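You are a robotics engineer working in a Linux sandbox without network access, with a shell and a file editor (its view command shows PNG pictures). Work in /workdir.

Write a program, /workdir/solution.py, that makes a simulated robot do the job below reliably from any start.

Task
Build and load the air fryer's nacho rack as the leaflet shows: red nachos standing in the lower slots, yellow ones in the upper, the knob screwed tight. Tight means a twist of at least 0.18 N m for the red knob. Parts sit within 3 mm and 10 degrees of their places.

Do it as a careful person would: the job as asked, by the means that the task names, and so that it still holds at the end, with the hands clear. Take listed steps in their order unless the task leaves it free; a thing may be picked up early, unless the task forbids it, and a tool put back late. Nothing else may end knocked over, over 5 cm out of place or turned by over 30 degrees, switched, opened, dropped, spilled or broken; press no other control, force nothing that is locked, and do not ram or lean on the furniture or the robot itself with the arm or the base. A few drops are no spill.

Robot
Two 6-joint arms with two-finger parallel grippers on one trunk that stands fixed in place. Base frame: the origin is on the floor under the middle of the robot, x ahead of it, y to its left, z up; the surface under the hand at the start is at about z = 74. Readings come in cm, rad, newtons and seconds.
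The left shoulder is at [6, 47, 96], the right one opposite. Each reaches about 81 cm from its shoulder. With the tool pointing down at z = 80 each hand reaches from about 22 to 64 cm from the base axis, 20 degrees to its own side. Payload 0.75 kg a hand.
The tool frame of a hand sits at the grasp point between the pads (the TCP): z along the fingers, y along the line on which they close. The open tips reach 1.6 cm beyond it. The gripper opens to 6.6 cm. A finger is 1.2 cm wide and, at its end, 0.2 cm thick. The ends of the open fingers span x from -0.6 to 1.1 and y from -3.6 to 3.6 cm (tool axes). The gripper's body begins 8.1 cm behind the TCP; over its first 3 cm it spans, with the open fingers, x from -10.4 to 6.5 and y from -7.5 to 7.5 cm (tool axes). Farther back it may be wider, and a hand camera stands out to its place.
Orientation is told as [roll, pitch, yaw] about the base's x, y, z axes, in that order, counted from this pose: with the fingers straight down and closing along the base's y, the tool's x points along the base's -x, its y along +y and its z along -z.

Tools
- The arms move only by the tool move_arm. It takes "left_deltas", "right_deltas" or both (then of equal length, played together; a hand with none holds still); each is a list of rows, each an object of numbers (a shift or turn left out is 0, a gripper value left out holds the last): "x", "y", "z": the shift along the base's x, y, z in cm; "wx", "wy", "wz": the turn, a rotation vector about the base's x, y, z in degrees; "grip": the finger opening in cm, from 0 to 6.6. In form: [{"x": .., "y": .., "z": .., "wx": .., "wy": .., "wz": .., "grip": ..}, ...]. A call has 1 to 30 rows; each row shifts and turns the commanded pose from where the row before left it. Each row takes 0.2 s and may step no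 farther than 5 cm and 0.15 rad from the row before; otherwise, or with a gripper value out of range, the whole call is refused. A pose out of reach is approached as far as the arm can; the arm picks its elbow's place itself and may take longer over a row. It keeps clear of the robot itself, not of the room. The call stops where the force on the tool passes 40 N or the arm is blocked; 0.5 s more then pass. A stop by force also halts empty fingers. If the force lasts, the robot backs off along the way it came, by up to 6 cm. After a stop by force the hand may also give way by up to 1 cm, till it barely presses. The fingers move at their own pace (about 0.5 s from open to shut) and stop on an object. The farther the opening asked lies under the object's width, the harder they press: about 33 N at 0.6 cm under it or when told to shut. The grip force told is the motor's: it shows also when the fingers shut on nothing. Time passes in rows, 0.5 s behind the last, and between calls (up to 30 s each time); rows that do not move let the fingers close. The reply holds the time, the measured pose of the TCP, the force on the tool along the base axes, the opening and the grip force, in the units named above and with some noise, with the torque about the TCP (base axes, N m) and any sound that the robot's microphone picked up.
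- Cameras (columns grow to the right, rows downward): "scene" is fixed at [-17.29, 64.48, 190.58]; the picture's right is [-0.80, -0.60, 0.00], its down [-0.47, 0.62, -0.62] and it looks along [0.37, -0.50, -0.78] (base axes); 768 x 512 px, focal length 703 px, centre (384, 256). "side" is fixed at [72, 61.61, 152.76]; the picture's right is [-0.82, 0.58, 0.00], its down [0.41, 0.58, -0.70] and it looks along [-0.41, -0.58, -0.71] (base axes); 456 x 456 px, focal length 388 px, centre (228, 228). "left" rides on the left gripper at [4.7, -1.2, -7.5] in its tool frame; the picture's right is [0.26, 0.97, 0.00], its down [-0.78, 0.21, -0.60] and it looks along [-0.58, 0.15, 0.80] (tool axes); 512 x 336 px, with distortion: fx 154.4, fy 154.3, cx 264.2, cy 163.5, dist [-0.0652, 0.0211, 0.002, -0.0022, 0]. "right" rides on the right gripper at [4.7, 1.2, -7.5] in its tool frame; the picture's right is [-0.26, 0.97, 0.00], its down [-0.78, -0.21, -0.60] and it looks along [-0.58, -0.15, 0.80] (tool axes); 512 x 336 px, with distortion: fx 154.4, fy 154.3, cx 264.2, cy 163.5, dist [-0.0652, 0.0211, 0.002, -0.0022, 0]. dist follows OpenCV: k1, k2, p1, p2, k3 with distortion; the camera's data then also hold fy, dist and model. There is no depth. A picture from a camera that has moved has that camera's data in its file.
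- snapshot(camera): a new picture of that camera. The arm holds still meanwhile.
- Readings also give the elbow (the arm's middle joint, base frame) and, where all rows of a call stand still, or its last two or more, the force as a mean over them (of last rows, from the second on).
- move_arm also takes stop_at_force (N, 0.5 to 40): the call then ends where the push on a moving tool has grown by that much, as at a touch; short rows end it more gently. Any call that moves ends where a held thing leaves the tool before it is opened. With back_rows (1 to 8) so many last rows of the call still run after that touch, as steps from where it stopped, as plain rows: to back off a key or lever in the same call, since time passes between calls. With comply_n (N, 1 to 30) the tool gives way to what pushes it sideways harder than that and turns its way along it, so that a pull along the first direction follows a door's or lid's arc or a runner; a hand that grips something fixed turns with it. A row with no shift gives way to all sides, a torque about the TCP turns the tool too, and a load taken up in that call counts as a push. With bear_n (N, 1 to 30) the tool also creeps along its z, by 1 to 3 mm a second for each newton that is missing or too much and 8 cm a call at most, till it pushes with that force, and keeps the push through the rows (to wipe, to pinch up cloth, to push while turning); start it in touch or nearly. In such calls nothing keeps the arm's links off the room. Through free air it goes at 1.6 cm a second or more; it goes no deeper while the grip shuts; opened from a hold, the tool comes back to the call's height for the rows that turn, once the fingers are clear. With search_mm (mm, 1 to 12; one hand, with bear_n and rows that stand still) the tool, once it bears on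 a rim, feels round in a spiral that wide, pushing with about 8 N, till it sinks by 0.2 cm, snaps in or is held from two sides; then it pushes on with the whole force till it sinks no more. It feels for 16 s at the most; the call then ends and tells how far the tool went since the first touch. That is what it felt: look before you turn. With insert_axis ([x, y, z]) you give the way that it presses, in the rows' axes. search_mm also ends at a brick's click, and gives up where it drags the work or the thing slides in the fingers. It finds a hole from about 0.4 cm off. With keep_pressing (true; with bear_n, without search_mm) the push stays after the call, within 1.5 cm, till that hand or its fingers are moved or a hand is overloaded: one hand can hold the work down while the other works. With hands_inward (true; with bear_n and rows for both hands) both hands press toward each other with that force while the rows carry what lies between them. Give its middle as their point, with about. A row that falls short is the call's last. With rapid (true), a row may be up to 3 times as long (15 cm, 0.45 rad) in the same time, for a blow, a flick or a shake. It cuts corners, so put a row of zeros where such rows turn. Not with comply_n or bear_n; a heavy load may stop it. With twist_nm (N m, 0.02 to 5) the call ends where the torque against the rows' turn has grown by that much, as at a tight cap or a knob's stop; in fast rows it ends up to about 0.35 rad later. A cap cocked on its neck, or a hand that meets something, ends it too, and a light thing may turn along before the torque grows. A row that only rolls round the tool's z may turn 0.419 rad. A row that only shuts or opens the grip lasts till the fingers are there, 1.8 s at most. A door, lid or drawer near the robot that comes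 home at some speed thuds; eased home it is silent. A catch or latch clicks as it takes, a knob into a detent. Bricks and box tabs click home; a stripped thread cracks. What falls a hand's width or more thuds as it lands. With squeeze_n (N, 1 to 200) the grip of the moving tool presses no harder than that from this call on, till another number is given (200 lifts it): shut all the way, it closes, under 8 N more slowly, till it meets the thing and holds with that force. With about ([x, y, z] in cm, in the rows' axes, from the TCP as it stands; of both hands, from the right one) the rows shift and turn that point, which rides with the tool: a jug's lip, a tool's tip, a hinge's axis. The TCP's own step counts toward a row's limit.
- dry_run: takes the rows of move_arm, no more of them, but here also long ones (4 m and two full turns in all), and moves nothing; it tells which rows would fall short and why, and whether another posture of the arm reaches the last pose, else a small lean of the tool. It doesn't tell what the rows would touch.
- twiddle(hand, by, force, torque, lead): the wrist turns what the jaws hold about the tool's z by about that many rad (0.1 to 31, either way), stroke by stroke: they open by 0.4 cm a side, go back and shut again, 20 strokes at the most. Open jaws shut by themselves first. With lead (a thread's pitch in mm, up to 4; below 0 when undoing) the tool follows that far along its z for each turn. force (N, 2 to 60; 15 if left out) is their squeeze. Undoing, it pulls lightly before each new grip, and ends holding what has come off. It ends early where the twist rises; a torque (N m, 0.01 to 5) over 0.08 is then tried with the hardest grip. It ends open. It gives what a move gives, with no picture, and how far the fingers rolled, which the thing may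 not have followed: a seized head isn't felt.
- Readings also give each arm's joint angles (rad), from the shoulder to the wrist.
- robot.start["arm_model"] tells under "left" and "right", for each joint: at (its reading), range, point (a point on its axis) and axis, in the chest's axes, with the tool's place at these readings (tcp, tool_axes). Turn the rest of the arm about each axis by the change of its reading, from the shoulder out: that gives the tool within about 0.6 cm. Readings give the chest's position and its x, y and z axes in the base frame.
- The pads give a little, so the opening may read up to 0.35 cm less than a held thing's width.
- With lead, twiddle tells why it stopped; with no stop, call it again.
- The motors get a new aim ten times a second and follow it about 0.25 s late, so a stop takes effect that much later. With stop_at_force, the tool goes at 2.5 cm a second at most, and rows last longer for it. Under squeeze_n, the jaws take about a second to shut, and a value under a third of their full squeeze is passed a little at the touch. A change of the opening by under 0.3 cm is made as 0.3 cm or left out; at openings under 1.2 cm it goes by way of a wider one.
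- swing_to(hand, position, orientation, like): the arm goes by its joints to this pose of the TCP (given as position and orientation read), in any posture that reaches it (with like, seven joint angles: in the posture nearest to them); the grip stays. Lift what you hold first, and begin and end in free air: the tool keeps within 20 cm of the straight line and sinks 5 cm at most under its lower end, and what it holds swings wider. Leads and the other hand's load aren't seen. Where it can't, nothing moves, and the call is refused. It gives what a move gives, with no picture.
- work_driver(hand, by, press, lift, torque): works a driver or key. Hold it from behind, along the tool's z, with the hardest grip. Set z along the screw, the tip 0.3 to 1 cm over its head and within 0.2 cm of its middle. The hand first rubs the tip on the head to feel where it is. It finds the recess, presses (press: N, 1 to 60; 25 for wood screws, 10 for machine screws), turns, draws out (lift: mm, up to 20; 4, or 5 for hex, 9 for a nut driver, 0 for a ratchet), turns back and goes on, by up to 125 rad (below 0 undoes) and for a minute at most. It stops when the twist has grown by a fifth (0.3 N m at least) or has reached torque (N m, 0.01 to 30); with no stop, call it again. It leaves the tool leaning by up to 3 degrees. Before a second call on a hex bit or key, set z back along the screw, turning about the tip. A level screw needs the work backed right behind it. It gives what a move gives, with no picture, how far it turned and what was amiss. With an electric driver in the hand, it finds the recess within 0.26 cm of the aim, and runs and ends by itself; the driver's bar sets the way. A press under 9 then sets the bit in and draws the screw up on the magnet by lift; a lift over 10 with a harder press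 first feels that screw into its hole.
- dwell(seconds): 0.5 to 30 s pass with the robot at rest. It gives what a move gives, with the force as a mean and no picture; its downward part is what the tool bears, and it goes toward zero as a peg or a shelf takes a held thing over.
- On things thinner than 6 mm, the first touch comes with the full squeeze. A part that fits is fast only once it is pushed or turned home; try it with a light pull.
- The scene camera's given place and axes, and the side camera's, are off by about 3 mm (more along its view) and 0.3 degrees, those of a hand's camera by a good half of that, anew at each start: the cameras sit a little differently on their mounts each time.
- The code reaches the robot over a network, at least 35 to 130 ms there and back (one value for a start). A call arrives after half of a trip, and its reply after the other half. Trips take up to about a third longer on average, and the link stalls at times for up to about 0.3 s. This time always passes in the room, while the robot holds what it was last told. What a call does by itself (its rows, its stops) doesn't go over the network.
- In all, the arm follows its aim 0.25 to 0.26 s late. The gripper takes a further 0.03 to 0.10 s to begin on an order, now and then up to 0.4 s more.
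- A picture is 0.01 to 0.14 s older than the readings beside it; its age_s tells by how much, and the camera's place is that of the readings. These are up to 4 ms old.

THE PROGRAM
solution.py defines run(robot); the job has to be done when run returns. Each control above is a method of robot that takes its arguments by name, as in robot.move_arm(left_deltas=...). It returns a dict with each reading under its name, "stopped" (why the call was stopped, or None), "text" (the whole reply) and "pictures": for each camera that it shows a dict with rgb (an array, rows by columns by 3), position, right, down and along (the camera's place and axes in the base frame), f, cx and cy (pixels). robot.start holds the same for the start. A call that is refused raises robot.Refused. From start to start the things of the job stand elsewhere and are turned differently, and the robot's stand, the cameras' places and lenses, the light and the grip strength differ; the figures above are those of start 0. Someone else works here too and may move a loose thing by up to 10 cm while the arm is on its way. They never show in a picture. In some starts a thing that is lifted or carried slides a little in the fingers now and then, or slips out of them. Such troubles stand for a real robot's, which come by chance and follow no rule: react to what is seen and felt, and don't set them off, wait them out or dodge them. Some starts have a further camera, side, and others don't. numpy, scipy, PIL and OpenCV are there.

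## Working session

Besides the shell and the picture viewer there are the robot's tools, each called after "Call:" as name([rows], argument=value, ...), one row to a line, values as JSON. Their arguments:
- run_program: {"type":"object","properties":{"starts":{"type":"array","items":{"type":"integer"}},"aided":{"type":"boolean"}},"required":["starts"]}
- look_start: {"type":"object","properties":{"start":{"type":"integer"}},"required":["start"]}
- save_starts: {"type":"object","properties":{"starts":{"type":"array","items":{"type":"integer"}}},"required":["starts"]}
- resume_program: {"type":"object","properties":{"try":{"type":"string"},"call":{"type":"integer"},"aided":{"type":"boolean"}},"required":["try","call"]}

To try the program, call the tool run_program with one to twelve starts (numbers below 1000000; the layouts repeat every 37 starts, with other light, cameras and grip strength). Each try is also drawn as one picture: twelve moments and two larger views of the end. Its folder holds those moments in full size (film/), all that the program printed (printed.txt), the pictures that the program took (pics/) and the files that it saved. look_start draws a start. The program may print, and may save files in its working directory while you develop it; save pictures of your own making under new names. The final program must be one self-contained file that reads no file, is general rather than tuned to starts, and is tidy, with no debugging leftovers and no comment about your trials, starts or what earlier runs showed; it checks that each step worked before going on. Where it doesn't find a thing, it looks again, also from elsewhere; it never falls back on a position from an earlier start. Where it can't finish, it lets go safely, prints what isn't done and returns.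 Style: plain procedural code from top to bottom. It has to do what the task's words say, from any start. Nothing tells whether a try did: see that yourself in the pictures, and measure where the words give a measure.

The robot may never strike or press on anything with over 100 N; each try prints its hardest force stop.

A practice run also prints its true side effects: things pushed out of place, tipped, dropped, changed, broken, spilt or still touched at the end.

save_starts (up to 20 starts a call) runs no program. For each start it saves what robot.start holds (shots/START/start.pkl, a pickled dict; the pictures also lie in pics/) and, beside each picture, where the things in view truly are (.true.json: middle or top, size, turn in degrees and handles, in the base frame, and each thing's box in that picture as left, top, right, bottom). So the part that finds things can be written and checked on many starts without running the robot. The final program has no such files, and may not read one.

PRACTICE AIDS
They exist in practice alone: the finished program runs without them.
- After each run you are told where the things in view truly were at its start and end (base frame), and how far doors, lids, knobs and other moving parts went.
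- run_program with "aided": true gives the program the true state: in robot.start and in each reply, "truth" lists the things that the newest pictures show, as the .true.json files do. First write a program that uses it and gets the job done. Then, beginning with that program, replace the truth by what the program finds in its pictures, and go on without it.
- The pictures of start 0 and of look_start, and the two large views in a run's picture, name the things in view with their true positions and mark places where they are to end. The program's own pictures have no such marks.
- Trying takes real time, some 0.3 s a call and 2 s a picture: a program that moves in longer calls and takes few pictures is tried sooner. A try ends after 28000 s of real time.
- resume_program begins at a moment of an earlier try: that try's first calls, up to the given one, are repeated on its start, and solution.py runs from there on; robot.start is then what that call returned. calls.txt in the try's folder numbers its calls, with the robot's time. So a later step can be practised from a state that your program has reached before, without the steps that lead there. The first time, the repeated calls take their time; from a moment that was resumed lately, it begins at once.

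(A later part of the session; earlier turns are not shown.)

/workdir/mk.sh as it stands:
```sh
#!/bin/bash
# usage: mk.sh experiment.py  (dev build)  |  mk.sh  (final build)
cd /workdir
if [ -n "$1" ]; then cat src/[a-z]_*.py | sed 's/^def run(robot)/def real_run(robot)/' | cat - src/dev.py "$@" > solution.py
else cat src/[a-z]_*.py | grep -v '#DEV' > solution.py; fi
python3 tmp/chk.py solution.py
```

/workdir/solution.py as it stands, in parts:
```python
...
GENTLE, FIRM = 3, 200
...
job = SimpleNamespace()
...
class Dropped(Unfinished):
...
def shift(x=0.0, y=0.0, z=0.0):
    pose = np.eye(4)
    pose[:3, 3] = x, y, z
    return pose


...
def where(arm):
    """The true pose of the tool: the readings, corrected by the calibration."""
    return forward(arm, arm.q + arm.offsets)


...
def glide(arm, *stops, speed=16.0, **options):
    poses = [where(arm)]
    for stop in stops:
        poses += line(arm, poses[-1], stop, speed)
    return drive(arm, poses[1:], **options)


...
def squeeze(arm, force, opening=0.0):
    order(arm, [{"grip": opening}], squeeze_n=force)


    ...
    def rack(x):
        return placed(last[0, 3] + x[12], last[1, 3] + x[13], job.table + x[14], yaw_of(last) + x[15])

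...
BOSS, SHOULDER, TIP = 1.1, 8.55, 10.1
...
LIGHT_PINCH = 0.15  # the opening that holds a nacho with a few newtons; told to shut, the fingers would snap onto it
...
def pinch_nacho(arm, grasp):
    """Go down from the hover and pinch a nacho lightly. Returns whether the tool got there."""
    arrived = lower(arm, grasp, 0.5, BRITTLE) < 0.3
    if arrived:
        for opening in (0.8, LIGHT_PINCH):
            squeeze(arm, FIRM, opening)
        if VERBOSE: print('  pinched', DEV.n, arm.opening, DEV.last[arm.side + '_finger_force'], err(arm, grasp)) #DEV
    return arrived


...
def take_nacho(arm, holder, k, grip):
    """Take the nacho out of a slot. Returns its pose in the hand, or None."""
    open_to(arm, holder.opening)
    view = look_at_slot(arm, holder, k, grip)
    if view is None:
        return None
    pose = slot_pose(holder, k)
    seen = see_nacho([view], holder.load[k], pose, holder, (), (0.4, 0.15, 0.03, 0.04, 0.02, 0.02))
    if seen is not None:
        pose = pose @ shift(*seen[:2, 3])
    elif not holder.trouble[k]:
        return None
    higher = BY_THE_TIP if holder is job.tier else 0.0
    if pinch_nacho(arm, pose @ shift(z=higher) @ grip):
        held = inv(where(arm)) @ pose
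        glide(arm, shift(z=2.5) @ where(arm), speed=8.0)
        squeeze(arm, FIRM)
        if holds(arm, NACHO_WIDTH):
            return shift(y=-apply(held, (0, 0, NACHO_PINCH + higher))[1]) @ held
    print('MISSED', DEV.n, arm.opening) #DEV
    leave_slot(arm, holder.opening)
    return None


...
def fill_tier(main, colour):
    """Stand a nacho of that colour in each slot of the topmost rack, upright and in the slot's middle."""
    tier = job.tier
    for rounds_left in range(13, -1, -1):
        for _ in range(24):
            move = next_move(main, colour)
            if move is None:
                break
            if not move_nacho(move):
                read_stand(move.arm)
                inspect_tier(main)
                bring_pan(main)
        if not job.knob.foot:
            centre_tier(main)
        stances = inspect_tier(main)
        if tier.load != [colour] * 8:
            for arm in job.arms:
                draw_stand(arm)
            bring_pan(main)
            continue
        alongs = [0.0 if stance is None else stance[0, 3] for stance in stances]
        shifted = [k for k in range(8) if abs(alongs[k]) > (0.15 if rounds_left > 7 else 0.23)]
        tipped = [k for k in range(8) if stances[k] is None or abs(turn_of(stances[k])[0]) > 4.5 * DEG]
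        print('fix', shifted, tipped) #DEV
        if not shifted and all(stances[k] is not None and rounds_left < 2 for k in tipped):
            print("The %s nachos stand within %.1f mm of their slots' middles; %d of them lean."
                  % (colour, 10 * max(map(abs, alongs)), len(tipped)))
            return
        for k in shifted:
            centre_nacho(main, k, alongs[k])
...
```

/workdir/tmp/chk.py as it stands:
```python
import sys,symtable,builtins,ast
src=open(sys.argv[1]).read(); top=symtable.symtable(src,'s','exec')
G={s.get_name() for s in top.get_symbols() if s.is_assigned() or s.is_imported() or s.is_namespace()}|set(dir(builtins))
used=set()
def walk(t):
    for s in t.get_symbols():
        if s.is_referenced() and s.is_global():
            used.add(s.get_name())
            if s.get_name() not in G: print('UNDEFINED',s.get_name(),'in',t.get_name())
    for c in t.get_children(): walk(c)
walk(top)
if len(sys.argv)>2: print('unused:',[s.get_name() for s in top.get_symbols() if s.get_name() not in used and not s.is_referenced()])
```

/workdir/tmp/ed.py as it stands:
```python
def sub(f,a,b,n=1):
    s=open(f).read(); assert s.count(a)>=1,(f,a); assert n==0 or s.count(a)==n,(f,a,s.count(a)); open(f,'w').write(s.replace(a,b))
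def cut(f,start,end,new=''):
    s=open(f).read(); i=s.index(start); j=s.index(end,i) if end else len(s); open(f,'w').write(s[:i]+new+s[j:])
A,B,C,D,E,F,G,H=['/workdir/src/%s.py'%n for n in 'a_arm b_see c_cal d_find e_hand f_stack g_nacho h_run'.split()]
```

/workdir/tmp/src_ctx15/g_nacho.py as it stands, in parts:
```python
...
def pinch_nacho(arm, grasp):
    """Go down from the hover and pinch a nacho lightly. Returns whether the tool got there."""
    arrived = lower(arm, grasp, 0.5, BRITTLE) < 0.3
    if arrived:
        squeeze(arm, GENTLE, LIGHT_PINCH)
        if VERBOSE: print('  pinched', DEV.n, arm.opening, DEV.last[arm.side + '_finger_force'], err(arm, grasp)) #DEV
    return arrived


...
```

```bash
cd /workdir/tmp; python3 - <<'E'
from ed import *
sub(G, """        for opening in (0.8, LIGHT_PINCH):
            squeeze(arm, FIRM, opening)
""", """        squeeze(arm, GENTLE, LIGHT_PINCH)
""")
sub(G, '''"""Go down from the hover and pinch a nacho lightly. Returns whether the tool got there."""''',
       '''"""Go down from the hover and pinch a nacho, slowly so as not to jolt the rack. Returns whether it got there."""''')
sub(G, """        glide(arm, shift(z=2.5) @ where(arm), speed=8.0)
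        squeeze(arm, FIRM)
""", """        lifted = shift(z=2.5) @ where(arm)
        if glide(arm, lifted, speed=8.0):
            glide(arm, lifted, speed=8.0)
        squeeze(arm, FIRM)
""")
sub(G, '''    """Stand a nacho of that colour in each slot of the topmost rack, upright and in the slot's middle."""
    tier = job.tier
''', '''    """Stand a nacho of that colour in each slot of the topmost rack, upright and in the slot's middle.

    The upper rack is allowed more slack, since each pinch there may jolt the nachos beneath.
    """
    tier = job.tier
    slack = 0.15 if tier.foot == BOSS else 0.2
''')
sub(G, "(0.15 if rounds_left > 7 else 0.23)", "(slack if rounds_left > 7 else 0.23)")
E
cd ..; ./mk.sh; python3 tmp/chk.py solution.py x; grep -n "DEV\|VERBOSE\|mark(" solution.py; awk 'length>120' solution.py; python3 -c "import solution"; diff tmp/solution_062.py solution.py; cp solution.py tmp/solution_064.py
```

```text
unused: ['run']
1634c1634
<     """Go down from the hover and pinch a nacho lightly. Returns whether the tool got there."""
---
>     """Go down from the hover and pinch a nacho, slowly so as not to jolt the rack. Returns whether it got there."""
1637,1638c1637
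<         for opening in (0.8, LIGHT_PINCH):
<             squeeze(arm, FIRM, opening)
---
>         squeeze(arm, GENTLE, LIGHT_PINCH)
1662c1661,1663
<         glide(arm, shift(z=2.5) @ where(arm), speed=8.0)
---
>         lifted = shift(z=2.5) @ where(arm)
>         if glide(arm, lifted, speed=8.0):
>             glide(arm, lifted, speed=8.0)
1890c1891,1894
<     """Stand a nacho of that colour in each slot of the topmost rack, upright and in the slot's middle."""
---
>     """Stand a nacho of that colour in each slot of the topmost rack, upright and in the slot's middle.
> 
>     The upper rack is allowed more slack, since each pinch there may jolt the nachos beneath.
>     """
1891a1896
>     slack = 0.15 if tier.foot == BOSS else 0.2
1910c1915
<         shifted = [k for k in range(8) if abs(alongs[k]) > (0.15 if rounds_left > 7 else 0.23)]
---
>         shifted = [k for k in range(8) if abs(alongs[k]) > (slack if rounds_left > 7 else 0.23)]
```

Call:
run_program(starts=[1132,1141,1144,1145,1115,1113,1117,1120,1124,1126,1129,1138], aided=false)

```text
start 1132: the program ran to its end; ended at 2196 s after 1495 calls; force stops 6, the hardest at 75 N; side effects: none; picture: runs/064_start1132/film.png
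truly, at the start (base frame, cm): black drip pan middle [47.0, 7.0, 79.1], turned -90.0 degrees; round slotted rack middle [36.1, 26.8, 75.0], turned -81.0 degrees; round slotted rack middle [37.5, -12.5, 75.0], turned -78.0 degrees; black riser middle [33.6, 4.1, 75.8], turned -92.0 degrees; red chilli nacho middle [27.7, 46.7, 77.5], turned -97.0 degrees; red chilli nacho middle [33.8, 45.9, 77.5], turned -97.0 degrees; red chilli nacho middle [36.9, 45.5, 77.5], turned -97.0 degrees; red chilli nacho middle [46.1, 44.3, 77.5], turned -97.0 degrees; red chilli nacho middle [38.4, -28.6, 77.5], turned -102.0 degrees; red chilli nacho middle [47.5, -30.5, 77.5], turned -102.0 degrees; red chilli nacho middle [50.5, -31.1, 77.5], turned -102.0 degrees; red chilli nacho middle [56.6, -32.4, 77.5], turned -102.0 degrees; yellow corn nacho middle [30.7, 46.3, 77.5], turned -97.0 degrees; yellow corn nacho middle [40.0, 45.1, 77.5], turned -97.0 degrees; yellow corn nacho middle [43.0, 44.7, 77.5], turned -97.0 degrees; yellow corn nacho middle [49.2, 43.9, 77.5], turned -97.0 degrees
truly, at the end (base frame, cm): black drip pan middle [34.3, -0.4, 79.1], turned -93.0 degrees; round slotted rack middle [34.3, -0.4, 81.8], turned -93.0 degrees; round slotted rack middle [34.3, -0.4, 76.1], turned -93.0 degrees; red chilli nacho middle [30.7, 3.6, 77.7], turned 132.0 degrees; red chilli nacho middle [38.3, 2.9, 77.7], turned 42.0 degrees; red chilli nacho middle [37.9, -4.3, 77.7], turned 132.0 degrees; red chilli nacho middle [34.5, 4.8, 77.7], turned 88.0 degrees; red chilli nacho middle [30.4, -4.0, 77.7], turned -138.0 degrees; red chilli nacho middle [34.0, -5.7, 77.7], turned -93.0 degrees; red chilli nacho middle [39.4, -0.6, 77.7], turned 177.0 degrees; red chilli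 nacho middle [29.0, -0.1, 77.7], turned 177.0 degrees; yellow corn nacho middle [30.8, 3.6, 83.4], turned 132.0 degrees; yellow corn nacho middle [34.6, 4.8, 83.4], turned 87.0 degrees; yellow corn nacho middle [29.0, -0.1, 83.4], turned 177.0 degrees; yellow corn nacho middle [38.4, 3.1, 83.4], turned 42.0 degrees; yellow corn nacho middle [30.5, -3.9, 83.4], turned -138.0 degrees
done: pan
done: lower rack
done: riser
The red nachos stand within 1.2 mm of their slots' middles; 0 of them lean.
done: red nachos
done: upper rack
The knob bears a twist of 0.30 N m.
done: knob
The yellow nachos stand within 1.2 mm of their slots' middles; 0 of them lean.
done: yellow nachos
Not done: stands back in place; the left stand does not slide back.

start 1141: the program ran to its end; ended at 2100 s after 1541 calls; force stops 0; side effects: none; picture: runs/064_start1141/film.png
truly, at the start (base frame, cm): black drip pan middle [56.2, -7.5, 79.1], turned -88.0 degrees; round slotted rack middle [44.0, 12.5, 75.0], turned -178.0 degrees; round slotted rack middle [47.5, -27.5, 75.0], turned -78.0 degrees; black riser middle [42.4, -11.0, 75.8], turned -52.0 degrees; red chilli nacho middle [47.8, 27.2, 77.5], turned -84.0 degrees; red chilli nacho middle [54.0, 27.9, 77.5], turned -84.0 degrees; red chilli nacho middle [57.1, 28.2, 77.5], turned -84.0 degrees; red chilli nacho middle [66.3, 29.2, 77.5], turned -84.0 degrees; red chilli nacho middle [48.0, -42.9, 77.5], turned -91.0 degrees; red chilli nacho middle [57.3, -43.1, 77.5], turned -91.0 degrees; red chilli nacho middle [60.4, -43.2, 77.5], turned -91.0 degrees; red chilli nacho middle [66.6, -43.4, 77.5], turned -91.0 degrees; yellow corn nacho middle [50.9, 27.5, 77.5], turned -84.0 degrees; yellow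 corn nacho middle [60.2, 28.5, 77.5], turned -84.0 degrees; yellow corn nacho middle [63.2, 28.9, 77.5], turned -84.0 degrees; yellow corn nacho middle [69.4, 29.6, 77.5], turned -84.0 degrees
truly, at the end (base frame, cm): black drip pan middle [42.6, -7.1, 79.1], turned -86.0 degrees; round slotted rack middle [42.6, -7.1, 81.8], turned 93.0 degrees; round slotted rack middle [42.7, -7.1, 76.1], turned -86.0 degrees; black riser middle [42.7, -7.1, 79.0], turned -37.0 degrees; red chilli nacho middle [39.2, -11.1, 77.7], turned -132.0 degrees; red chilli nacho middle [42.3, -1.9, 77.7], turned -87.0 degrees; red chilli nacho middle [37.4, -7.5, 77.7], turned 4.0 degrees; red chilli nacho middle [38.6, -3.6, 77.7], turned -41.0 degrees; red chilli nacho middle [43.1, -12.4, 77.7], turned -86.0 degrees; red chilli nacho middle [46.7, -10.6, 77.7], turned -41.0 degrees; red chilli nacho middle [48.0, -6.7, 77.7], turned -176.0 degrees; red chilli nacho middle [46.1, -3.1, 77.7], turned -130.0 degrees; yellow corn nacho middle [39.1, -11.1, 83.4], turned -132.0 degrees; yellow corn nacho middle [42.3, -1.7, 83.4], turned -87.0 degrees; yellow corn nacho middle [37.3, -7.4, 83.4], turned -177.0 degrees; yellow corn nacho middle [38.7, -3.6, 83.4], turned -42.0 degrees
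done: pan
done: lower rack
done: riser
The red nachos stand within 0.8 mm of their slots' middles; 0 of them lean.
done: red nachos
done: upper rack
The knob bears a twist of 0.35 N m.
done: knob
The yellow nachos stand within 1.0 mm of their slots' middles; 0 of them lean.
done: yellow nachos
done: stands back in place

start 1144: the program ran to its end; ended at 1995 s after 1388 calls; force stops 0; side effects: none; picture: runs/064_start1144/film.png
truly, at the start (base frame, cm): black drip pan middle [52.0, 7.0, 79.1], turned -90.0 degrees; round slotted rack middle [41.9, 27.7, 75.0], turned -73.0 degrees; round slotted rack middle [45.2, -13.0, 75.0], turned 86.0 degrees; black riser middle [60.3, 27.3, 75.8], turned 66.0 degrees; red chilli nacho middle [41.6, 43.8, 77.5], turned -76.0 degrees; red chilli nacho middle [47.6, 45.3, 77.5], turned -76.0 degrees; red chilli nacho middle [50.6, 46.1, 77.5], turned -76.0 degrees; red chilli nacho middle [59.6, 48.3, 77.5], turned -76.0 degrees; red chilli nacho middle [36.8, -28.0, 77.5], turned -99.0 degrees; red chilli nacho middle [46.0, -29.4, 77.5], turned -99.0 degrees; red chilli nacho middle [49.0, -29.9, 77.5], turned -99.0 degrees; red chilli nacho middle [55.2, -30.8, 77.5], turned -99.0 degrees; yellow corn nacho middle [44.6, 44.5, 77.5], turned -76.0 degrees; yellow corn nacho middle [53.6, 46.8, 77.5], turned -76.0 degrees; yellow corn nacho middle [56.6, 47.6, 77.5], turned -76.0 degrees; yellow corn nacho middle [62.7, 49.1, 77.5], turned -76.0 degrees
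truly, at the end (base frame, cm): black drip pan middle [37.0, -1.1, 79.1], turned -96.0 degrees; round slotted rack middle [37.0, -1.1, 81.8], turned -97.0 degrees; round slotted rack middle [37.0, -1.2, 76.1], turned 83.0 degrees; red chilli nacho middle [33.7, 3.1, 77.7], turned -52.0 degrees; red chilli nacho middle [37.6, 3.9, 77.7], turned -97.0 degrees; red chilli nacho middle [31.8, -0.5, 77.7], turned -7.0 degrees; red chilli nacho middle [41.1, 2.1, 77.7], turned -140.0 degrees; red chilli nacho middle [32.9, -4.3, 77.7], turned -142.0 degrees; red chilli nacho middle [36.3, -6.4, 77.7], turned -97.0 degrees; red chilli nacho middle [40.3, -5.3, 77.7], turned -52.0 degrees; red chilli nacho middle [42.2, -1.8, 77.7], turned 173.0 degrees; yellow corn nacho middle [32.9, -4.3, 83.4], turned -142.0 degrees; yellow corn nacho middle [37.5, 4.3, 83.4], turned -97.0 degrees; yellow corn nacho middle [31.7, -0.4, 83.4], turned -7.0 degrees; yellow corn nacho middle [33.7, 3.2, 83.4], turned -52.0 degrees; yellow corn nacho middle [36.3, -6.4, 83.4], turned -96.0 degrees
done: pan
done: lower rack
done: riser
The red nachos stand within 1.2 mm of their slots' middles; 0 of them lean.
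done: red nachos
done: upper rack
The knob bears a twist of 0.27 N m.
done: knob
The yellow nachos stand within 1.5 mm of their slots' middles; 0 of them lean.
done: yellow nachos
done: stands back in place

start 1145: the program ran to its end; ended at 1583 s after 1100 calls; force stops 0; side effects: none; picture: runs/064_start1145/film.png
truly, at the start (base frame, cm): black drip pan middle [47.0, -8.0, 79.1], turned -90.0 degrees; round slotted rack middle [37.5, 11.5, 75.0], turned -78.0 degrees; round slotted rack middle [37.6, -28.9, 75.0], turned -89.0 degrees; black riser middle [34.9, -7.0, 75.8], turned -1.0 degrees; red chilli nacho middle [31.9, 31.4, 77.5], turned -100.0 degrees; red chilli nacho middle [38.0, 30.3, 77.5], turned -100.0 degrees; red chilli nacho middle [41.0, 29.7, 77.5], turned -100.0 degrees; red chilli nacho middle [50.2, 28.1, 77.5], turned -100.0 degrees; red chilli nacho middle [36.8, -47.1, 77.5], turned -90.0 degrees; red chilli nacho middle [46.1, -47.1, 77.5], turned -90.0 degrees; red chilli nacho middle [49.2, -47.1, 77.5], turned -90.0 degrees; red chilli nacho middle [55.4, -47.1, 77.5], turned -90.0 degrees; yellow corn nacho middle [34.9, 30.9, 77.5], turned -100.0 degrees; yellow corn nacho middle [44.1, 29.2, 77.5], turned -100.0 degrees; yellow corn nacho middle [47.1, 28.6, 77.5], turned -100.0 degrees; yellow corn nacho middle [53.2, 27.5, 77.5], turned -100.0 degrees
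truly, at the end (base frame, cm): black drip pan middle [32.7, -5.2, 79.1], turned -89.0 degrees; round slotted rack middle [32.7, -5.2, 81.8], turned -90.0 degrees; round slotted rack middle [32.7, -5.1, 76.1], turned -90.0 degrees; black riser middle [32.7, -5.1, 79.0], turned 48.0 degrees; red chilli nacho middle [29.0, -1.4, 77.7], turned -45.0 degrees; red chilli nacho middle [32.7, 0.1, 77.7], turned -90.0 degrees; red chilli nacho middle [27.5, -5.1, 77.7], turned 1.0 degrees; red chilli nacho middle [36.5, -1.3, 77.7], turned -134.0 degrees; red chilli nacho middle [29.0, -8.8, 77.7], turned -134.0 degrees; red chilli nacho middle [32.7, -10.5, 77.7], turned -90.0 degrees; red chilli nacho middle [37.9, -5.1, 77.7], turned -179.0 degrees; red chilli nacho middle [36.6, -8.9, 77.7], turned -45.0 degrees; yellow corn nacho middle [28.9, -1.4, 83.4], turned -45.0 degrees; yellow corn nacho middle [32.7, 0.2, 83.4], turned -90.0 degrees; yellow corn nacho middle [27.2, -5.2, 83.4], turned 1.0 degrees; yellow corn nacho middle [36.5, -1.5, 83.4], turned -135.0 degrees
done: pan
done: lower rack
done: riser
The red nachos stand within 1.3 mm of their slots' middles; 0 of them lean.
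done: red nachos
done: upper rack
The knob bears a twist of 0.32 N m.
done: knob
The yellow nachos stand within 1.6 mm of their slots' middles; 0 of them lean.
done: yellow nachos
done: stands back in place

start 1115: the program ran to its end; ended at 1388 s after 1011 calls; force stops 0; side effects: none; picture: runs/064_start1115/film.png
truly, at the start (base frame, cm): black drip pan middle [47.0, 2.0, 79.1], turned -90.0 degrees; round slotted rack middle [38.0, 24.4, 75.0], turned -84.0 degrees; round slotted rack middle [36.1, -17.1, 75.0], turned -82.0 degrees; black riser middle [55.6, 17.7, 75.8], turned -95.0 degrees; red chilli nacho middle [35.0, 43.4, 77.5], turned -98.0 degrees; red chilli nacho middle [41.1, 42.5, 77.5], turned -98.0 degrees; red chilli nacho middle [44.2, 42.1, 77.5], turned -98.0 degrees; red chilli nacho middle [53.4, 40.7, 77.5], turned -98.0 degrees; red chilli nacho middle [38.4, -33.2, 77.5], turned -95.0 degrees; red chilli nacho middle [47.7, -34.1, 77.5], turned -95.0 degrees; red chilli nacho middle [50.8, -34.4, 77.5], turned -95.0 degrees; red chilli nacho middle [56.9, -35.0, 77.5], turned -95.0 degrees; yellow corn nacho middle [38.0, 43.0, 77.5], turned -98.0 degrees; yellow corn nacho middle [47.2, 41.6, 77.5], turned -98.0 degrees; yellow corn nacho middle [50.3, 41.2, 77.5], turned -98.0 degrees; yellow corn nacho middle [56.4, 40.3, 77.5], turned -98.0 degrees
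truly, at the end (base frame, cm): black drip pan middle [33.7, 3.0, 79.1], turned -88.0 degrees; round slotted rack middle [33.7, 3.0, 76.1], turned -89.0 degrees; round slotted rack middle [33.7, 3.0, 81.8], turned -89.0 degrees; black riser middle [33.7, 3.1, 79.0], turned -124.0 degrees; red chilli nacho middle [37.4, 6.8, 77.7], turned -134.0 degrees; red chilli nacho middle [39.0, 3.1, 77.7], turned -179.0 degrees; red chilli nacho middle [33.6, 8.3, 77.7], turned -89.0 degrees; red chilli nacho middle [29.8, 6.8, 77.7], turned 136.0 degrees; red chilli nacho middle [30.0, -0.7, 77.7], turned -135.0 degrees; red chilli nacho middle [33.8, -2.1, 77.7], turned -89.0 degrees; red chilli nacho middle [28.5, 3.1, 77.7], turned -179.0 degrees; red chilli nacho middle [37.4, -0.6, 77.7], turned -43.0 degrees; yellow corn nacho middle [29.9, 6.8, 83.4], turned 135.0 degrees; yellow corn nacho middle [37.5, 6.8, 83.4], turned -135.0 degrees; yellow corn nacho middle [39.0, 3.0, 83.4], turned 1.0 degrees; yellow corn nacho middle [33.6, 8.4, 83.4], turned 90.0 degrees
done: pan
done: lower rack
done: riser
The red nachos stand within 1.4 mm of their slots' middles; 0 of them lean.
done: red nachos
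done: upper rack
The knob bears a twist of 0.28 N m.
done: knob
The yellow nachos stand within 1.4 mm of their slots' middles; 0 of them lean.
done: yellow nachos
done: stands back in place

start 1113: the program ran to its end; ended at 1844 s after 1356 calls; force stops 0; side effects: none; picture: runs/064_start1113/film.png
truly, at the start (base frame, cm): black drip pan middle [44.0, 0.7, 79.1], turned -90.0 degrees; round slotted rack middle [59.2, 21.0, 75.0], turned 100.0 degrees; round slotted rack middle [50.8, -19.1, 75.0], turned 85.0 degrees; black riser middle [30.7, -4.2, 75.8], turned -123.0 degrees; red chilli nacho middle [43.9, 36.4, 77.5], turned -91.0 degrees; red chilli nacho middle [50.1, 36.3, 77.5], turned -91.0 degrees; red chilli nacho middle [53.2, 36.2, 77.5], turned -91.0 degrees; red chilli nacho middle [62.5, 36.1, 77.5], turned -91.0 degrees; red chilli nacho middle [42.6, -34.0, 77.5], turned -92.0 degrees; red chilli nacho middle [51.9, -34.3, 77.5], turned -92.0 degrees; red chilli nacho middle [55.0, -34.4, 77.5], turned -92.0 degrees; red chilli nacho middle [61.1, -34.6, 77.5], turned -92.0 degrees; yellow corn nacho middle [47.0, 36.3, 77.5], turned -91.0 degrees; yellow corn nacho middle [56.3, 36.2, 77.5], turned -91.0 degrees; yellow corn nacho middle [59.4, 36.2, 77.5], turned -91.0 degrees; yellow corn nacho middle [65.6, 36.1, 77.5], turned -91.0 degrees
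truly, at the end (base frame, cm): black drip pan middle [37.8, -2.1, 79.1], turned -89.0 degrees; round slotted rack middle [37.8, -2.1, 81.8], turned 91.0 degrees; round slotted rack middle [37.7, -2.1, 76.1], turned 92.0 degrees; black riser middle [37.7, -2.1, 79.0], turned -120.0 degrees; red chilli nacho middle [33.9, 1.5, 77.7], turned -43.0 degrees; red chilli nacho middle [37.6, 3.1, 77.7], turned -89.0 degrees; red chilli nacho middle [32.4, -2.3, 77.7], turned 1.0 degrees; red chilli nacho middle [41.4, 1.8, 77.7], turned -134.0 degrees; red chilli nacho middle [34.1, -6.0, 77.7], turned -133.0 degrees; red chilli nacho middle [37.9, -7.4, 77.7], turned -89.0 degrees; red chilli nacho middle [41.5, -5.6, 77.7], turned -44.0 degrees; red chilli nacho middle [42.9, -1.9, 77.7], turned -178.0 degrees; yellow corn nacho middle [34.2, -5.9, 83.4], turned -134.0 degrees; yellow corn nacho middle [37.6, 3.3, 83.4], turned -89.0 degrees; yellow corn nacho middle [32.4, -2.1, 83.4], turned 1.0 degrees; yellow corn nacho middle [33.8, 1.6, 83.4], turned -44.0 degrees
done: pan
done: lower rack
done: riser
The red nachos stand within 1.5 mm of their slots' middles; 0 of them lean.
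done: red nachos
done: upper rack
The knob bears a twist of 0.35 N m.
done: knob
The yellow nachos stand within 1.4 mm of their slots' middles; 0 of them lean.
done: yellow nachos
done: stands back in place

start 1117: the program ran to its end; ended at 1820 s after 1323 calls; force stops 0; side effects: none; picture: runs/064_start1117/film.png
truly, at the start (base frame, cm): black drip pan middle [52.0, 2.0, 79.1], turned -90.0 degrees; round slotted rack middle [42.1, 22.0, 75.0], turned -76.0 degrees; round slotted rack middle [44.4, -17.3, 75.0], turned -82.0 degrees; black riser middle [67.4, -13.4, 75.8], turned -149.0 degrees; red chilli nacho middle [34.7, 38.8, 77.5], turned -89.0 degrees; red chilli nacho middle [40.9, 38.9, 77.5], turned -89.0 degrees; red chilli nacho middle [44.0, 39.0, 77.5], turned -89.0 degrees; red chilli nacho middle [53.3, 39.2, 77.5], turned -89.0 degrees; red chilli nacho middle [35.3, -34.0, 77.5], turned -89.0 degrees; red chilli nacho middle [44.6, -33.7, 77.5], turned -89.0 degrees; red chilli nacho middle [47.7, -33.7, 77.5], turned -89.0 degrees; red chilli nacho middle [53.9, -33.5, 77.5], turned -89.0 degrees; yellow corn nacho middle [37.8, 38.8, 77.5], turned -89.0 degrees; yellow corn nacho middle [47.1, 39.0, 77.5], turned -89.0 degrees; yellow corn nacho middle [50.2, 39.1, 77.5], turned -89.0 degrees; yellow corn nacho middle [56.4, 39.2, 77.5], turned -89.0 degrees
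truly, at the end (base frame, cm): black drip pan middle [35.5, -1.0, 79.1], turned -80.0 degrees; round slotted rack middle [35.6, -1.0, 81.8], turned -80.0 degrees; round slotted rack middle [35.5, -1.1, 76.1], turned -79.0 degrees; black riser middle [35.5, -1.1, 79.0], turned -93.0 degrees; red chilli nacho middle [34.5, 4.1, 77.7], turned -79.0 degrees; red chilli nacho middle [31.1, 1.8, 77.7], turned -34.0 degrees; red chilli nacho middle [30.3, -2.1, 77.7], turned 9.0 degrees; red chilli nacho middle [38.5, 3.4, 77.7], turned -124.0 degrees; red chilli nacho middle [32.6, -5.4, 77.7], turned -124.0 degrees; red chilli nacho middle [36.5, -6.3, 77.7], turned -80.0 degrees; red chilli nacho middle [39.8, -3.9, 77.7], turned -34.0 degrees; red chilli nacho middle [40.7, 0.0, 77.7], turned -169.0 degrees; yellow corn nacho middle [34.7, 4.2, 83.4], turned -79.0 degrees; yellow corn nacho middle [31.2, 2.0, 83.4], turned -35.0 degrees; yellow corn nacho middle [38.7, 3.4, 83.4], turned -124.0 degrees; yellow corn nacho middle [30.4, -1.9, 83.4], turned 11.0 degrees
done: pan
done: lower rack
done: riser
The red nachos stand within 1.2 mm of their slots' middles; 0 of them lean.
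done: red nachos
done: upper rack
The knob bears a twist of 0.29 N m.
done: knob
The yellow nachos stand within 1.8 mm of their slots' middles; 0 of them lean.
done: yellow nachos
done: stands back in place

start 1120: the program ran to its end; ended at 2242 s after 1553 calls; force stops 0; side effects: none; picture: runs/064_start1120/film.png
truly, at the start (base frame, cm): black drip pan middle [52.0, 2.0, 79.1], turned -90.0 degrees; round slotted rack middle [41.9, 22.6, 75.0], turned -75.0 degrees; round slotted rack middle [41.6, -18.1, 75.0], turned -5.0 degrees; black riser middle [32.6, 5.9, 75.8], turned 74.0 degrees; red chilli nacho middle [43.9, 42.6, 77.5], turned -100.0 degrees; red chilli nacho middle [50.0, 41.5, 77.5], turned -100.0 degrees; red chilli nacho middle [53.1, 41.0, 77.5], turned -100.0 degrees; red chilli nacho middle [62.2, 39.4, 77.5], turned -100.0 degrees; red chilli nacho middle [38.7, -33.0, 77.5], turned -97.0 degrees; red chilli nacho middle [47.9, -34.2, 77.5], turned -97.0 degrees; red chilli nacho middle [51.0, -34.6, 77.5], turned -97.0 degrees; red chilli nacho middle [57.1, -35.4, 77.5], turned -97.0 degrees; yellow corn nacho middle [46.9, 42.0, 77.5], turned -100.0 degrees; yellow corn nacho middle [56.1, 40.4, 77.5], turned -100.0 degrees; yellow corn nacho middle [59.2, 39.9, 77.5], turned -100.0 degrees; yellow corn nacho middle [65.3, 38.8, 77.5], turned -100.0 degrees
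truly, at the end (base frame, cm): black drip pan middle [36.4, -1.7, 79.1], turned -89.0 degrees; round slotted rack middle [36.4, -1.7, 81.8], turned -90.0 degrees; round slotted rack middle [36.4, -1.7, 76.1], turned 0.0 degrees; black riser middle [36.4, -1.7, 79.0], turned 76.0 degrees; red chilli nacho middle [31.2, -1.7, 77.7], turned -178.0 degrees; red chilli nacho middle [32.7, -5.6, 77.7], turned -135.0 degrees; red chilli nacho middle [36.5, -6.9, 77.7], turned -90.0 degrees; red chilli nacho middle [40.2, -5.4, 77.7], turned -45.0 degrees; red chilli nacho middle [41.9, -1.7, 77.7], turned -180.0 degrees; yellow corn nacho middle [31.1, -1.7, 83.4], turned -179.0 degrees; yellow corn nacho middle [32.6, -5.7, 83.4], turned -135.0 degrees; yellow corn nacho middle [36.4, -7.1, 83.4], turned -90.0 degrees; yellow corn nacho middle [40.4, -5.4, 83.4], turned -45.0 degrees; yellow corn nacho middle [41.8, -1.6, 83.4], turned -179.0 degrees; red knob middle [36.4, -1.7, 84.4], turned 67.0 degrees; grey ring burr middle [37.5, 52.5, 75.8], turned -90.0 degrees
done: pan
done: lower rack
done: riser
The red nachos stand within 1.4 mm of their slots' middles; 0 of them lean.
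done: red nachos
done: upper rack
The knob bears a twist of 0.32 N m.
done: knob
The yellow nachos stand within 1.5 mm of their slots' middles; 0 of them lean.
done: yellow nachos
done: stands back in place

start 1124: the program ran to its end; ended at 2071 s after 1478 calls; force stops 0; side effects: none; picture: runs/064_start1124/film.png
truly, at the start (base frame, cm): black drip pan middle [57.0, -3.0, 79.1], turned -90.0 degrees; round slotted rack middle [48.2, 18.3, 75.0], turned -70.0 degrees; round slotted rack middle [48.2, -23.1, 75.0], turned -80.0 degrees; black riser middle [40.3, -6.3, 75.8], turned 48.0 degrees; red chilli nacho middle [43.5, 37.8, 77.5], turned -96.0 degrees; red chilli nacho middle [49.7, 37.2, 77.5], turned -96.0 degrees; red chilli nacho middle [52.8, 36.9, 77.5], turned -96.0 degrees; red chilli nacho middle [62.0, 36.0, 77.5], turned -96.0 degrees; red chilli nacho middle [47.8, -41.2, 77.5], turned -86.0 degrees; red chilli nacho middle [57.1, -40.6, 77.5], turned -86.0 degrees; red chilli nacho middle [60.2, -40.4, 77.5], turned -86.0 degrees; red chilli nacho middle [66.4, -40.0, 77.5], turned -86.0 degrees; yellow corn nacho middle [46.6, 37.5, 77.5], turned -96.0 degrees; yellow corn nacho middle [55.9, 36.6, 77.5], turned -96.0 degrees; yellow corn nacho middle [58.9, 36.3, 77.5], turned -96.0 degrees; yellow corn nacho middle [65.1, 35.6, 77.5], turned -96.0 degrees
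truly, at the end (base frame, cm): black drip pan middle [40.7, 4.8, 79.1], turned -98.0 degrees; round slotted rack middle [40.7, 4.8, 76.1], turned -98.0 degrees; round slotted rack middle [40.7, 4.8, 81.8], turned -98.0 degrees; red chilli nacho middle [41.5, 10.0, 77.7], turned -98.0 degrees; red chilli nacho middle [44.9, 8.0, 77.7], turned 37.0 degrees; red chilli nacho middle [45.9, 4.1, 77.7], turned -8.0 degrees; red chilli nacho middle [43.9, 0.5, 77.7], turned -53.0 degrees; red chilli nacho middle [37.6, 8.9, 77.7], turned 127.0 degrees; red chilli nacho middle [40.0, -0.4, 77.7], turned -98.0 degrees; red chilli nacho middle [35.3, 5.6, 77.7], turned 172.0 degrees; red chilli nacho middle [36.6, 1.7, 77.7], turned -144.0 degrees; yellow corn nacho middle [41.5, 9.9, 83.4], turned -98.0 degrees; yellow corn nacho middle [45.0, 7.7, 83.4], turned 37.0 degrees; yellow corn nacho middle [46.0, 3.9, 83.4], turned -8.0 degrees; yellow corn nacho middle [43.7, 0.6, 83.4], turned -53.0 degrees; yellow corn nacho middle [37.5, 9.1, 83.4], turned -53.0 degrees
done: pan
done: lower rack
done: riser
The red nachos stand within 1.4 mm of their slots' middles; 0 of them lean.
done: red nachos
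done: upper rack
The knob bears a twist of 0.28 N m.
done: knob
The yellow nachos stand within 1.7 mm of their slots' middles; 0 of them lean.
done: yellow nachos
done: stands back in place

start 1126: the program ran to its end; ended at 2374 s after 1663 calls; force stops 0; side effects: none; picture: runs/064_start1126/film.png
truly, at the start (base frame, cm): black drip pan middle [62.0, 7.0, 79.1], turned -90.0 degrees; round slotted rack middle [53.3, 28.4, 75.0], turned -91.0 degrees; round slotted rack middle [53.2, -13.0, 75.0], turned -85.0 degrees; black riser middle [49.5, 2.2, 75.8], turned 97.0 degrees; red chilli nacho middle [72.0, 43.3, 77.5], turned -102.0 degrees; red chilli nacho middle [49.8, -31.1, 77.5], turned -83.0 degrees; red chilli nacho middle [59.1, -30.0, 77.5], turned -83.0 degrees; red chilli nacho middle [62.2, -29.6, 77.5], turned -83.0 degrees; red chilli nacho middle [68.3, -28.9, 77.5], turned -83.0 degrees; yellow corn nacho middle [65.9, 44.6, 77.5], turned -102.0 degrees; yellow corn nacho middle [68.9, 44.0, 77.5], turned -102.0 degrees; yellow corn nacho middle [75.0, 42.6, 77.5], turned -102.0 degrees; yellow corn nacho middle [46.8, -31.5, 77.5], turned -83.0 degrees; yellow corn nacho middle [52.9, -30.7, 77.5], turned -83.0 degrees; yellow corn nacho middle [56.0, -30.4, 77.5], turned -83.0 degrees; yellow corn nacho middle [65.2, -29.2, 77.5], turned -83.0 degrees
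truly, at the end (base frame, cm): black drip pan middle [44.2, 8.0, 79.1], turned -87.0 degrees; round slotted rack middle [44.1, 8.0, 76.1], turned -87.0 degrees; round slotted rack middle [44.1, 8.0, 81.8], turned -87.0 degrees; black riser middle [44.1, 8.0, 79.0], turned 115.0 degrees; red chilli nacho middle [48.0, 4.5, 77.7], turned 139.0 degrees; red chilli nacho middle [49.5, 8.3, 77.7], turned -175.0 degrees; red chilli nacho middle [40.2, 11.5, 77.7], turned -42.0 degrees; red chilli nacho middle [44.5, 2.8, 77.7], turned -87.0 degrees; red chilli nacho middle [38.9, 7.7, 77.7], turned 3.0 degrees; red chilli nacho middle [40.6, 4.1, 77.7], turned -131.0 degrees; yellow corn nacho middle [39.0, 7.8, 83.4], turned -178.0 degrees; yellow corn nacho middle [47.7, 11.9, 83.4], turned -133.0 degrees; yellow corn nacho middle [49.5, 8.3, 83.4], turned -177.0 degrees; yellow corn nacho middle [48.2, 4.3, 83.4], turned 137.0 degrees; yellow corn nacho middle [40.1, 11.6, 83.4], turned -43.0 degrees; yellow corn nacho middle [44.3, 2.7, 83.4], turned -87.0 degrees
done: pan
done: lower rack
done: riser
The red nachos stand within 1.0 mm of their slots' middles; 0 of them lean.
done: red nachos
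done: upper rack
The knob bears a twist of 0.26 N m.
done: knob
The yellow nachos stand within 1.9 mm of their slots' middles; 0 of them lean.
done: yellow nachos
done: stands back in place

start 1129: the program ran to its end; ended at 1694 s after 1222 calls; force stops 0; side effects: none; picture: runs/064_start1129/film.png
truly, at the start (base frame, cm): black drip pan middle [52.0, 7.0, 79.1], turned -90.0 degrees; round slotted rack middle [44.7, 26.8, 75.0], turned -77.0 degrees; round slotted rack middle [43.3, -12.7, 75.0], turned -85.0 degrees; black riser middle [39.5, 9.6, 75.8], turned -28.0 degrees; red chilli nacho middle [33.4, 43.7, 77.5], turned -86.0 degrees; red chilli nacho middle [39.6, 44.2, 77.5], turned -86.0 degrees; red chilli nacho middle [42.7, 44.4, 77.5], turned -86.0 degrees; red chilli nacho middle [51.9, 45.1, 77.5], turned -86.0 degrees; red chilli nacho middle [45.3, -31.9, 77.5], turned -83.0 degrees; red chilli nacho middle [54.5, -30.7, 77.5], turned -83.0 degrees; red chilli nacho middle [57.6, -30.3, 77.5], turned -83.0 degrees; red chilli nacho middle [63.7, -29.5, 77.5], turned -83.0 degrees; yellow corn nacho middle [36.5, 43.9, 77.5], turned -86.0 degrees; yellow corn nacho middle [45.8, 44.6, 77.5], turned -86.0 degrees; yellow corn nacho middle [48.9, 44.9, 77.5], turned -86.0 degrees; yellow corn nacho middle [55.0, 45.3, 77.5], turned -86.0 degrees
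truly, at the end (base frame, cm): black drip pan middle [37.1, 2.3, 79.1], turned -74.0 degrees; round slotted rack middle [37.1, 2.3, 76.1], turned -74.0 degrees; round slotted rack middle [37.2, 2.4, 81.8], turned -74.0 degrees; black riser middle [37.1, 2.3, 79.0], turned -33.0 degrees; red chilli nacho middle [32.4, 4.9, 77.7], turned -29.0 degrees; red chilli nacho middle [42.3, 3.9, 77.7], turned 16.0 degrees; red chilli nacho middle [39.7, 7.0, 77.7], turned -119.0 degrees; red chilli nacho middle [41.7, -0.2, 77.7], turned -29.0 degrees; red chilli nacho middle [35.6, 7.4, 77.7], turned -74.0 degrees; red chilli nacho middle [31.9, 0.8, 77.7], turned -163.0 degrees; red chilli nacho middle [38.6, -2.7, 77.7], turned -74.0 degrees; red chilli nacho middle [34.5, -2.3, 77.7], turned -119.0 degrees; yellow corn nacho middle [32.5, 4.9, 83.4], turned -29.0 degrees; yellow corn nacho middle [42.2, 3.9, 83.4], turned 16.0 degrees; yellow corn nacho middle [39.8, 7.0, 83.4], turned -119.0 degrees; yellow corn nacho middle [41.8, -0.1, 83.4], turned -29.0 degrees
done: pan
done: lower rack
done: riser
The red nachos stand within 0.8 mm of their slots' middles; 0 of them lean.
done: red nachos
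done: upper rack
The knob bears a twist of 0.32 N m.
done: knob
The yellow nachos stand within 1.1 mm of their slots' middles; 0 of them lean.
done: yellow nachos
done: stands back in place

start 1138: the program ran to its end; ended at 1741 s after 1230 calls; force stops 0; side effects: none; picture: runs/064_start1138/film.png
truly, at the start (base frame, cm): black drip pan middle [47.0, 7.0, 79.1], turned -90.0 degrees; round slotted rack middle [39.1, 27.8, 75.0], turned -88.0 degrees; round slotted rack middle [38.1, -13.4, 75.0], turned -73.0 degrees; black riser middle [61.1, 2.8, 75.8], turned -131.0 degrees; red chilli nacho middle [41.8, 43.7, 77.5], turned -79.0 degrees; red chilli nacho middle [47.9, 44.9, 77.5], turned -79.0 degrees; red chilli nacho middle [50.9, 45.5, 77.5], turned -79.0 degrees; red chilli nacho middle [60.1, 47.2, 77.5], turned -79.0 degrees; red chilli nacho middle [35.4, -29.8, 77.5], turned -90.0 degrees; red chilli nacho middle [44.7, -29.8, 77.5], turned -90.0 degrees; red chilli nacho middle [47.8, -29.8, 77.5], turned -90.0 degrees; red chilli nacho middle [54.0, -29.8, 77.5], turned -90.0 degrees; yellow corn nacho middle [44.8, 44.3, 77.5], turned -79.0 degrees; yellow corn nacho middle [54.0, 46.0, 77.5], turned -79.0 degrees; yellow corn nacho middle [57.0, 46.6, 77.5], turned -79.0 degrees; yellow corn nacho middle [63.1, 47.8, 77.5], turned -79.0 degrees
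truly, at the end (base frame, cm): black drip pan middle [31.7, 4.2, 79.1], turned -87.0 degrees; round slotted rack middle [31.7, 4.2, 76.1], turned -87.0 degrees; round slotted rack middle [31.8, 4.2, 81.8], turned -87.0 degrees; black riser middle [31.7, 4.1, 79.0], turned -117.0 degrees; red chilli nacho middle [27.8, 7.8, 77.7], turned -42.0 degrees; red chilli nacho middle [31.5, 9.4, 77.7], turned -87.0 degrees; red chilli nacho middle [37.1, 4.5, 77.7], turned 3.0 degrees; red chilli nacho middle [35.3, 8.1, 77.7], turned -132.0 degrees; red chilli nacho middle [28.2, 0.2, 77.7], turned -132.0 degrees; red chilli nacho middle [32.0, -1.2, 77.7], turned -87.0 degrees; red chilli nacho middle [26.4, 4.0, 77.7], turned -176.0 degrees; red chilli nacho middle [35.7, 0.5, 77.7], turned -42.0 degrees; yellow corn nacho middle [27.8, 7.7, 83.4], turned -42.0 degrees; yellow corn nacho middle [31.5, 9.6, 83.4], turned -87.0 degrees; yellow corn nacho middle [37.1, 4.5, 83.4], turned 3.0 degrees; yellow corn nacho middle [35.3, 8.2, 83.4], turned -132.0 degrees
done: pan
done: lower rack
done: riser
The red nachos stand within 1.3 mm of their slots' middles; 0 of them lean.
done: red nachos
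done: upper rack
The knob bears a twist of 0.29 N m.
done: knob
The yellow nachos stand within 0.7 mm of their slots' middles; 0 of them lean.
done: yellow nachos
done: stands back in place
```

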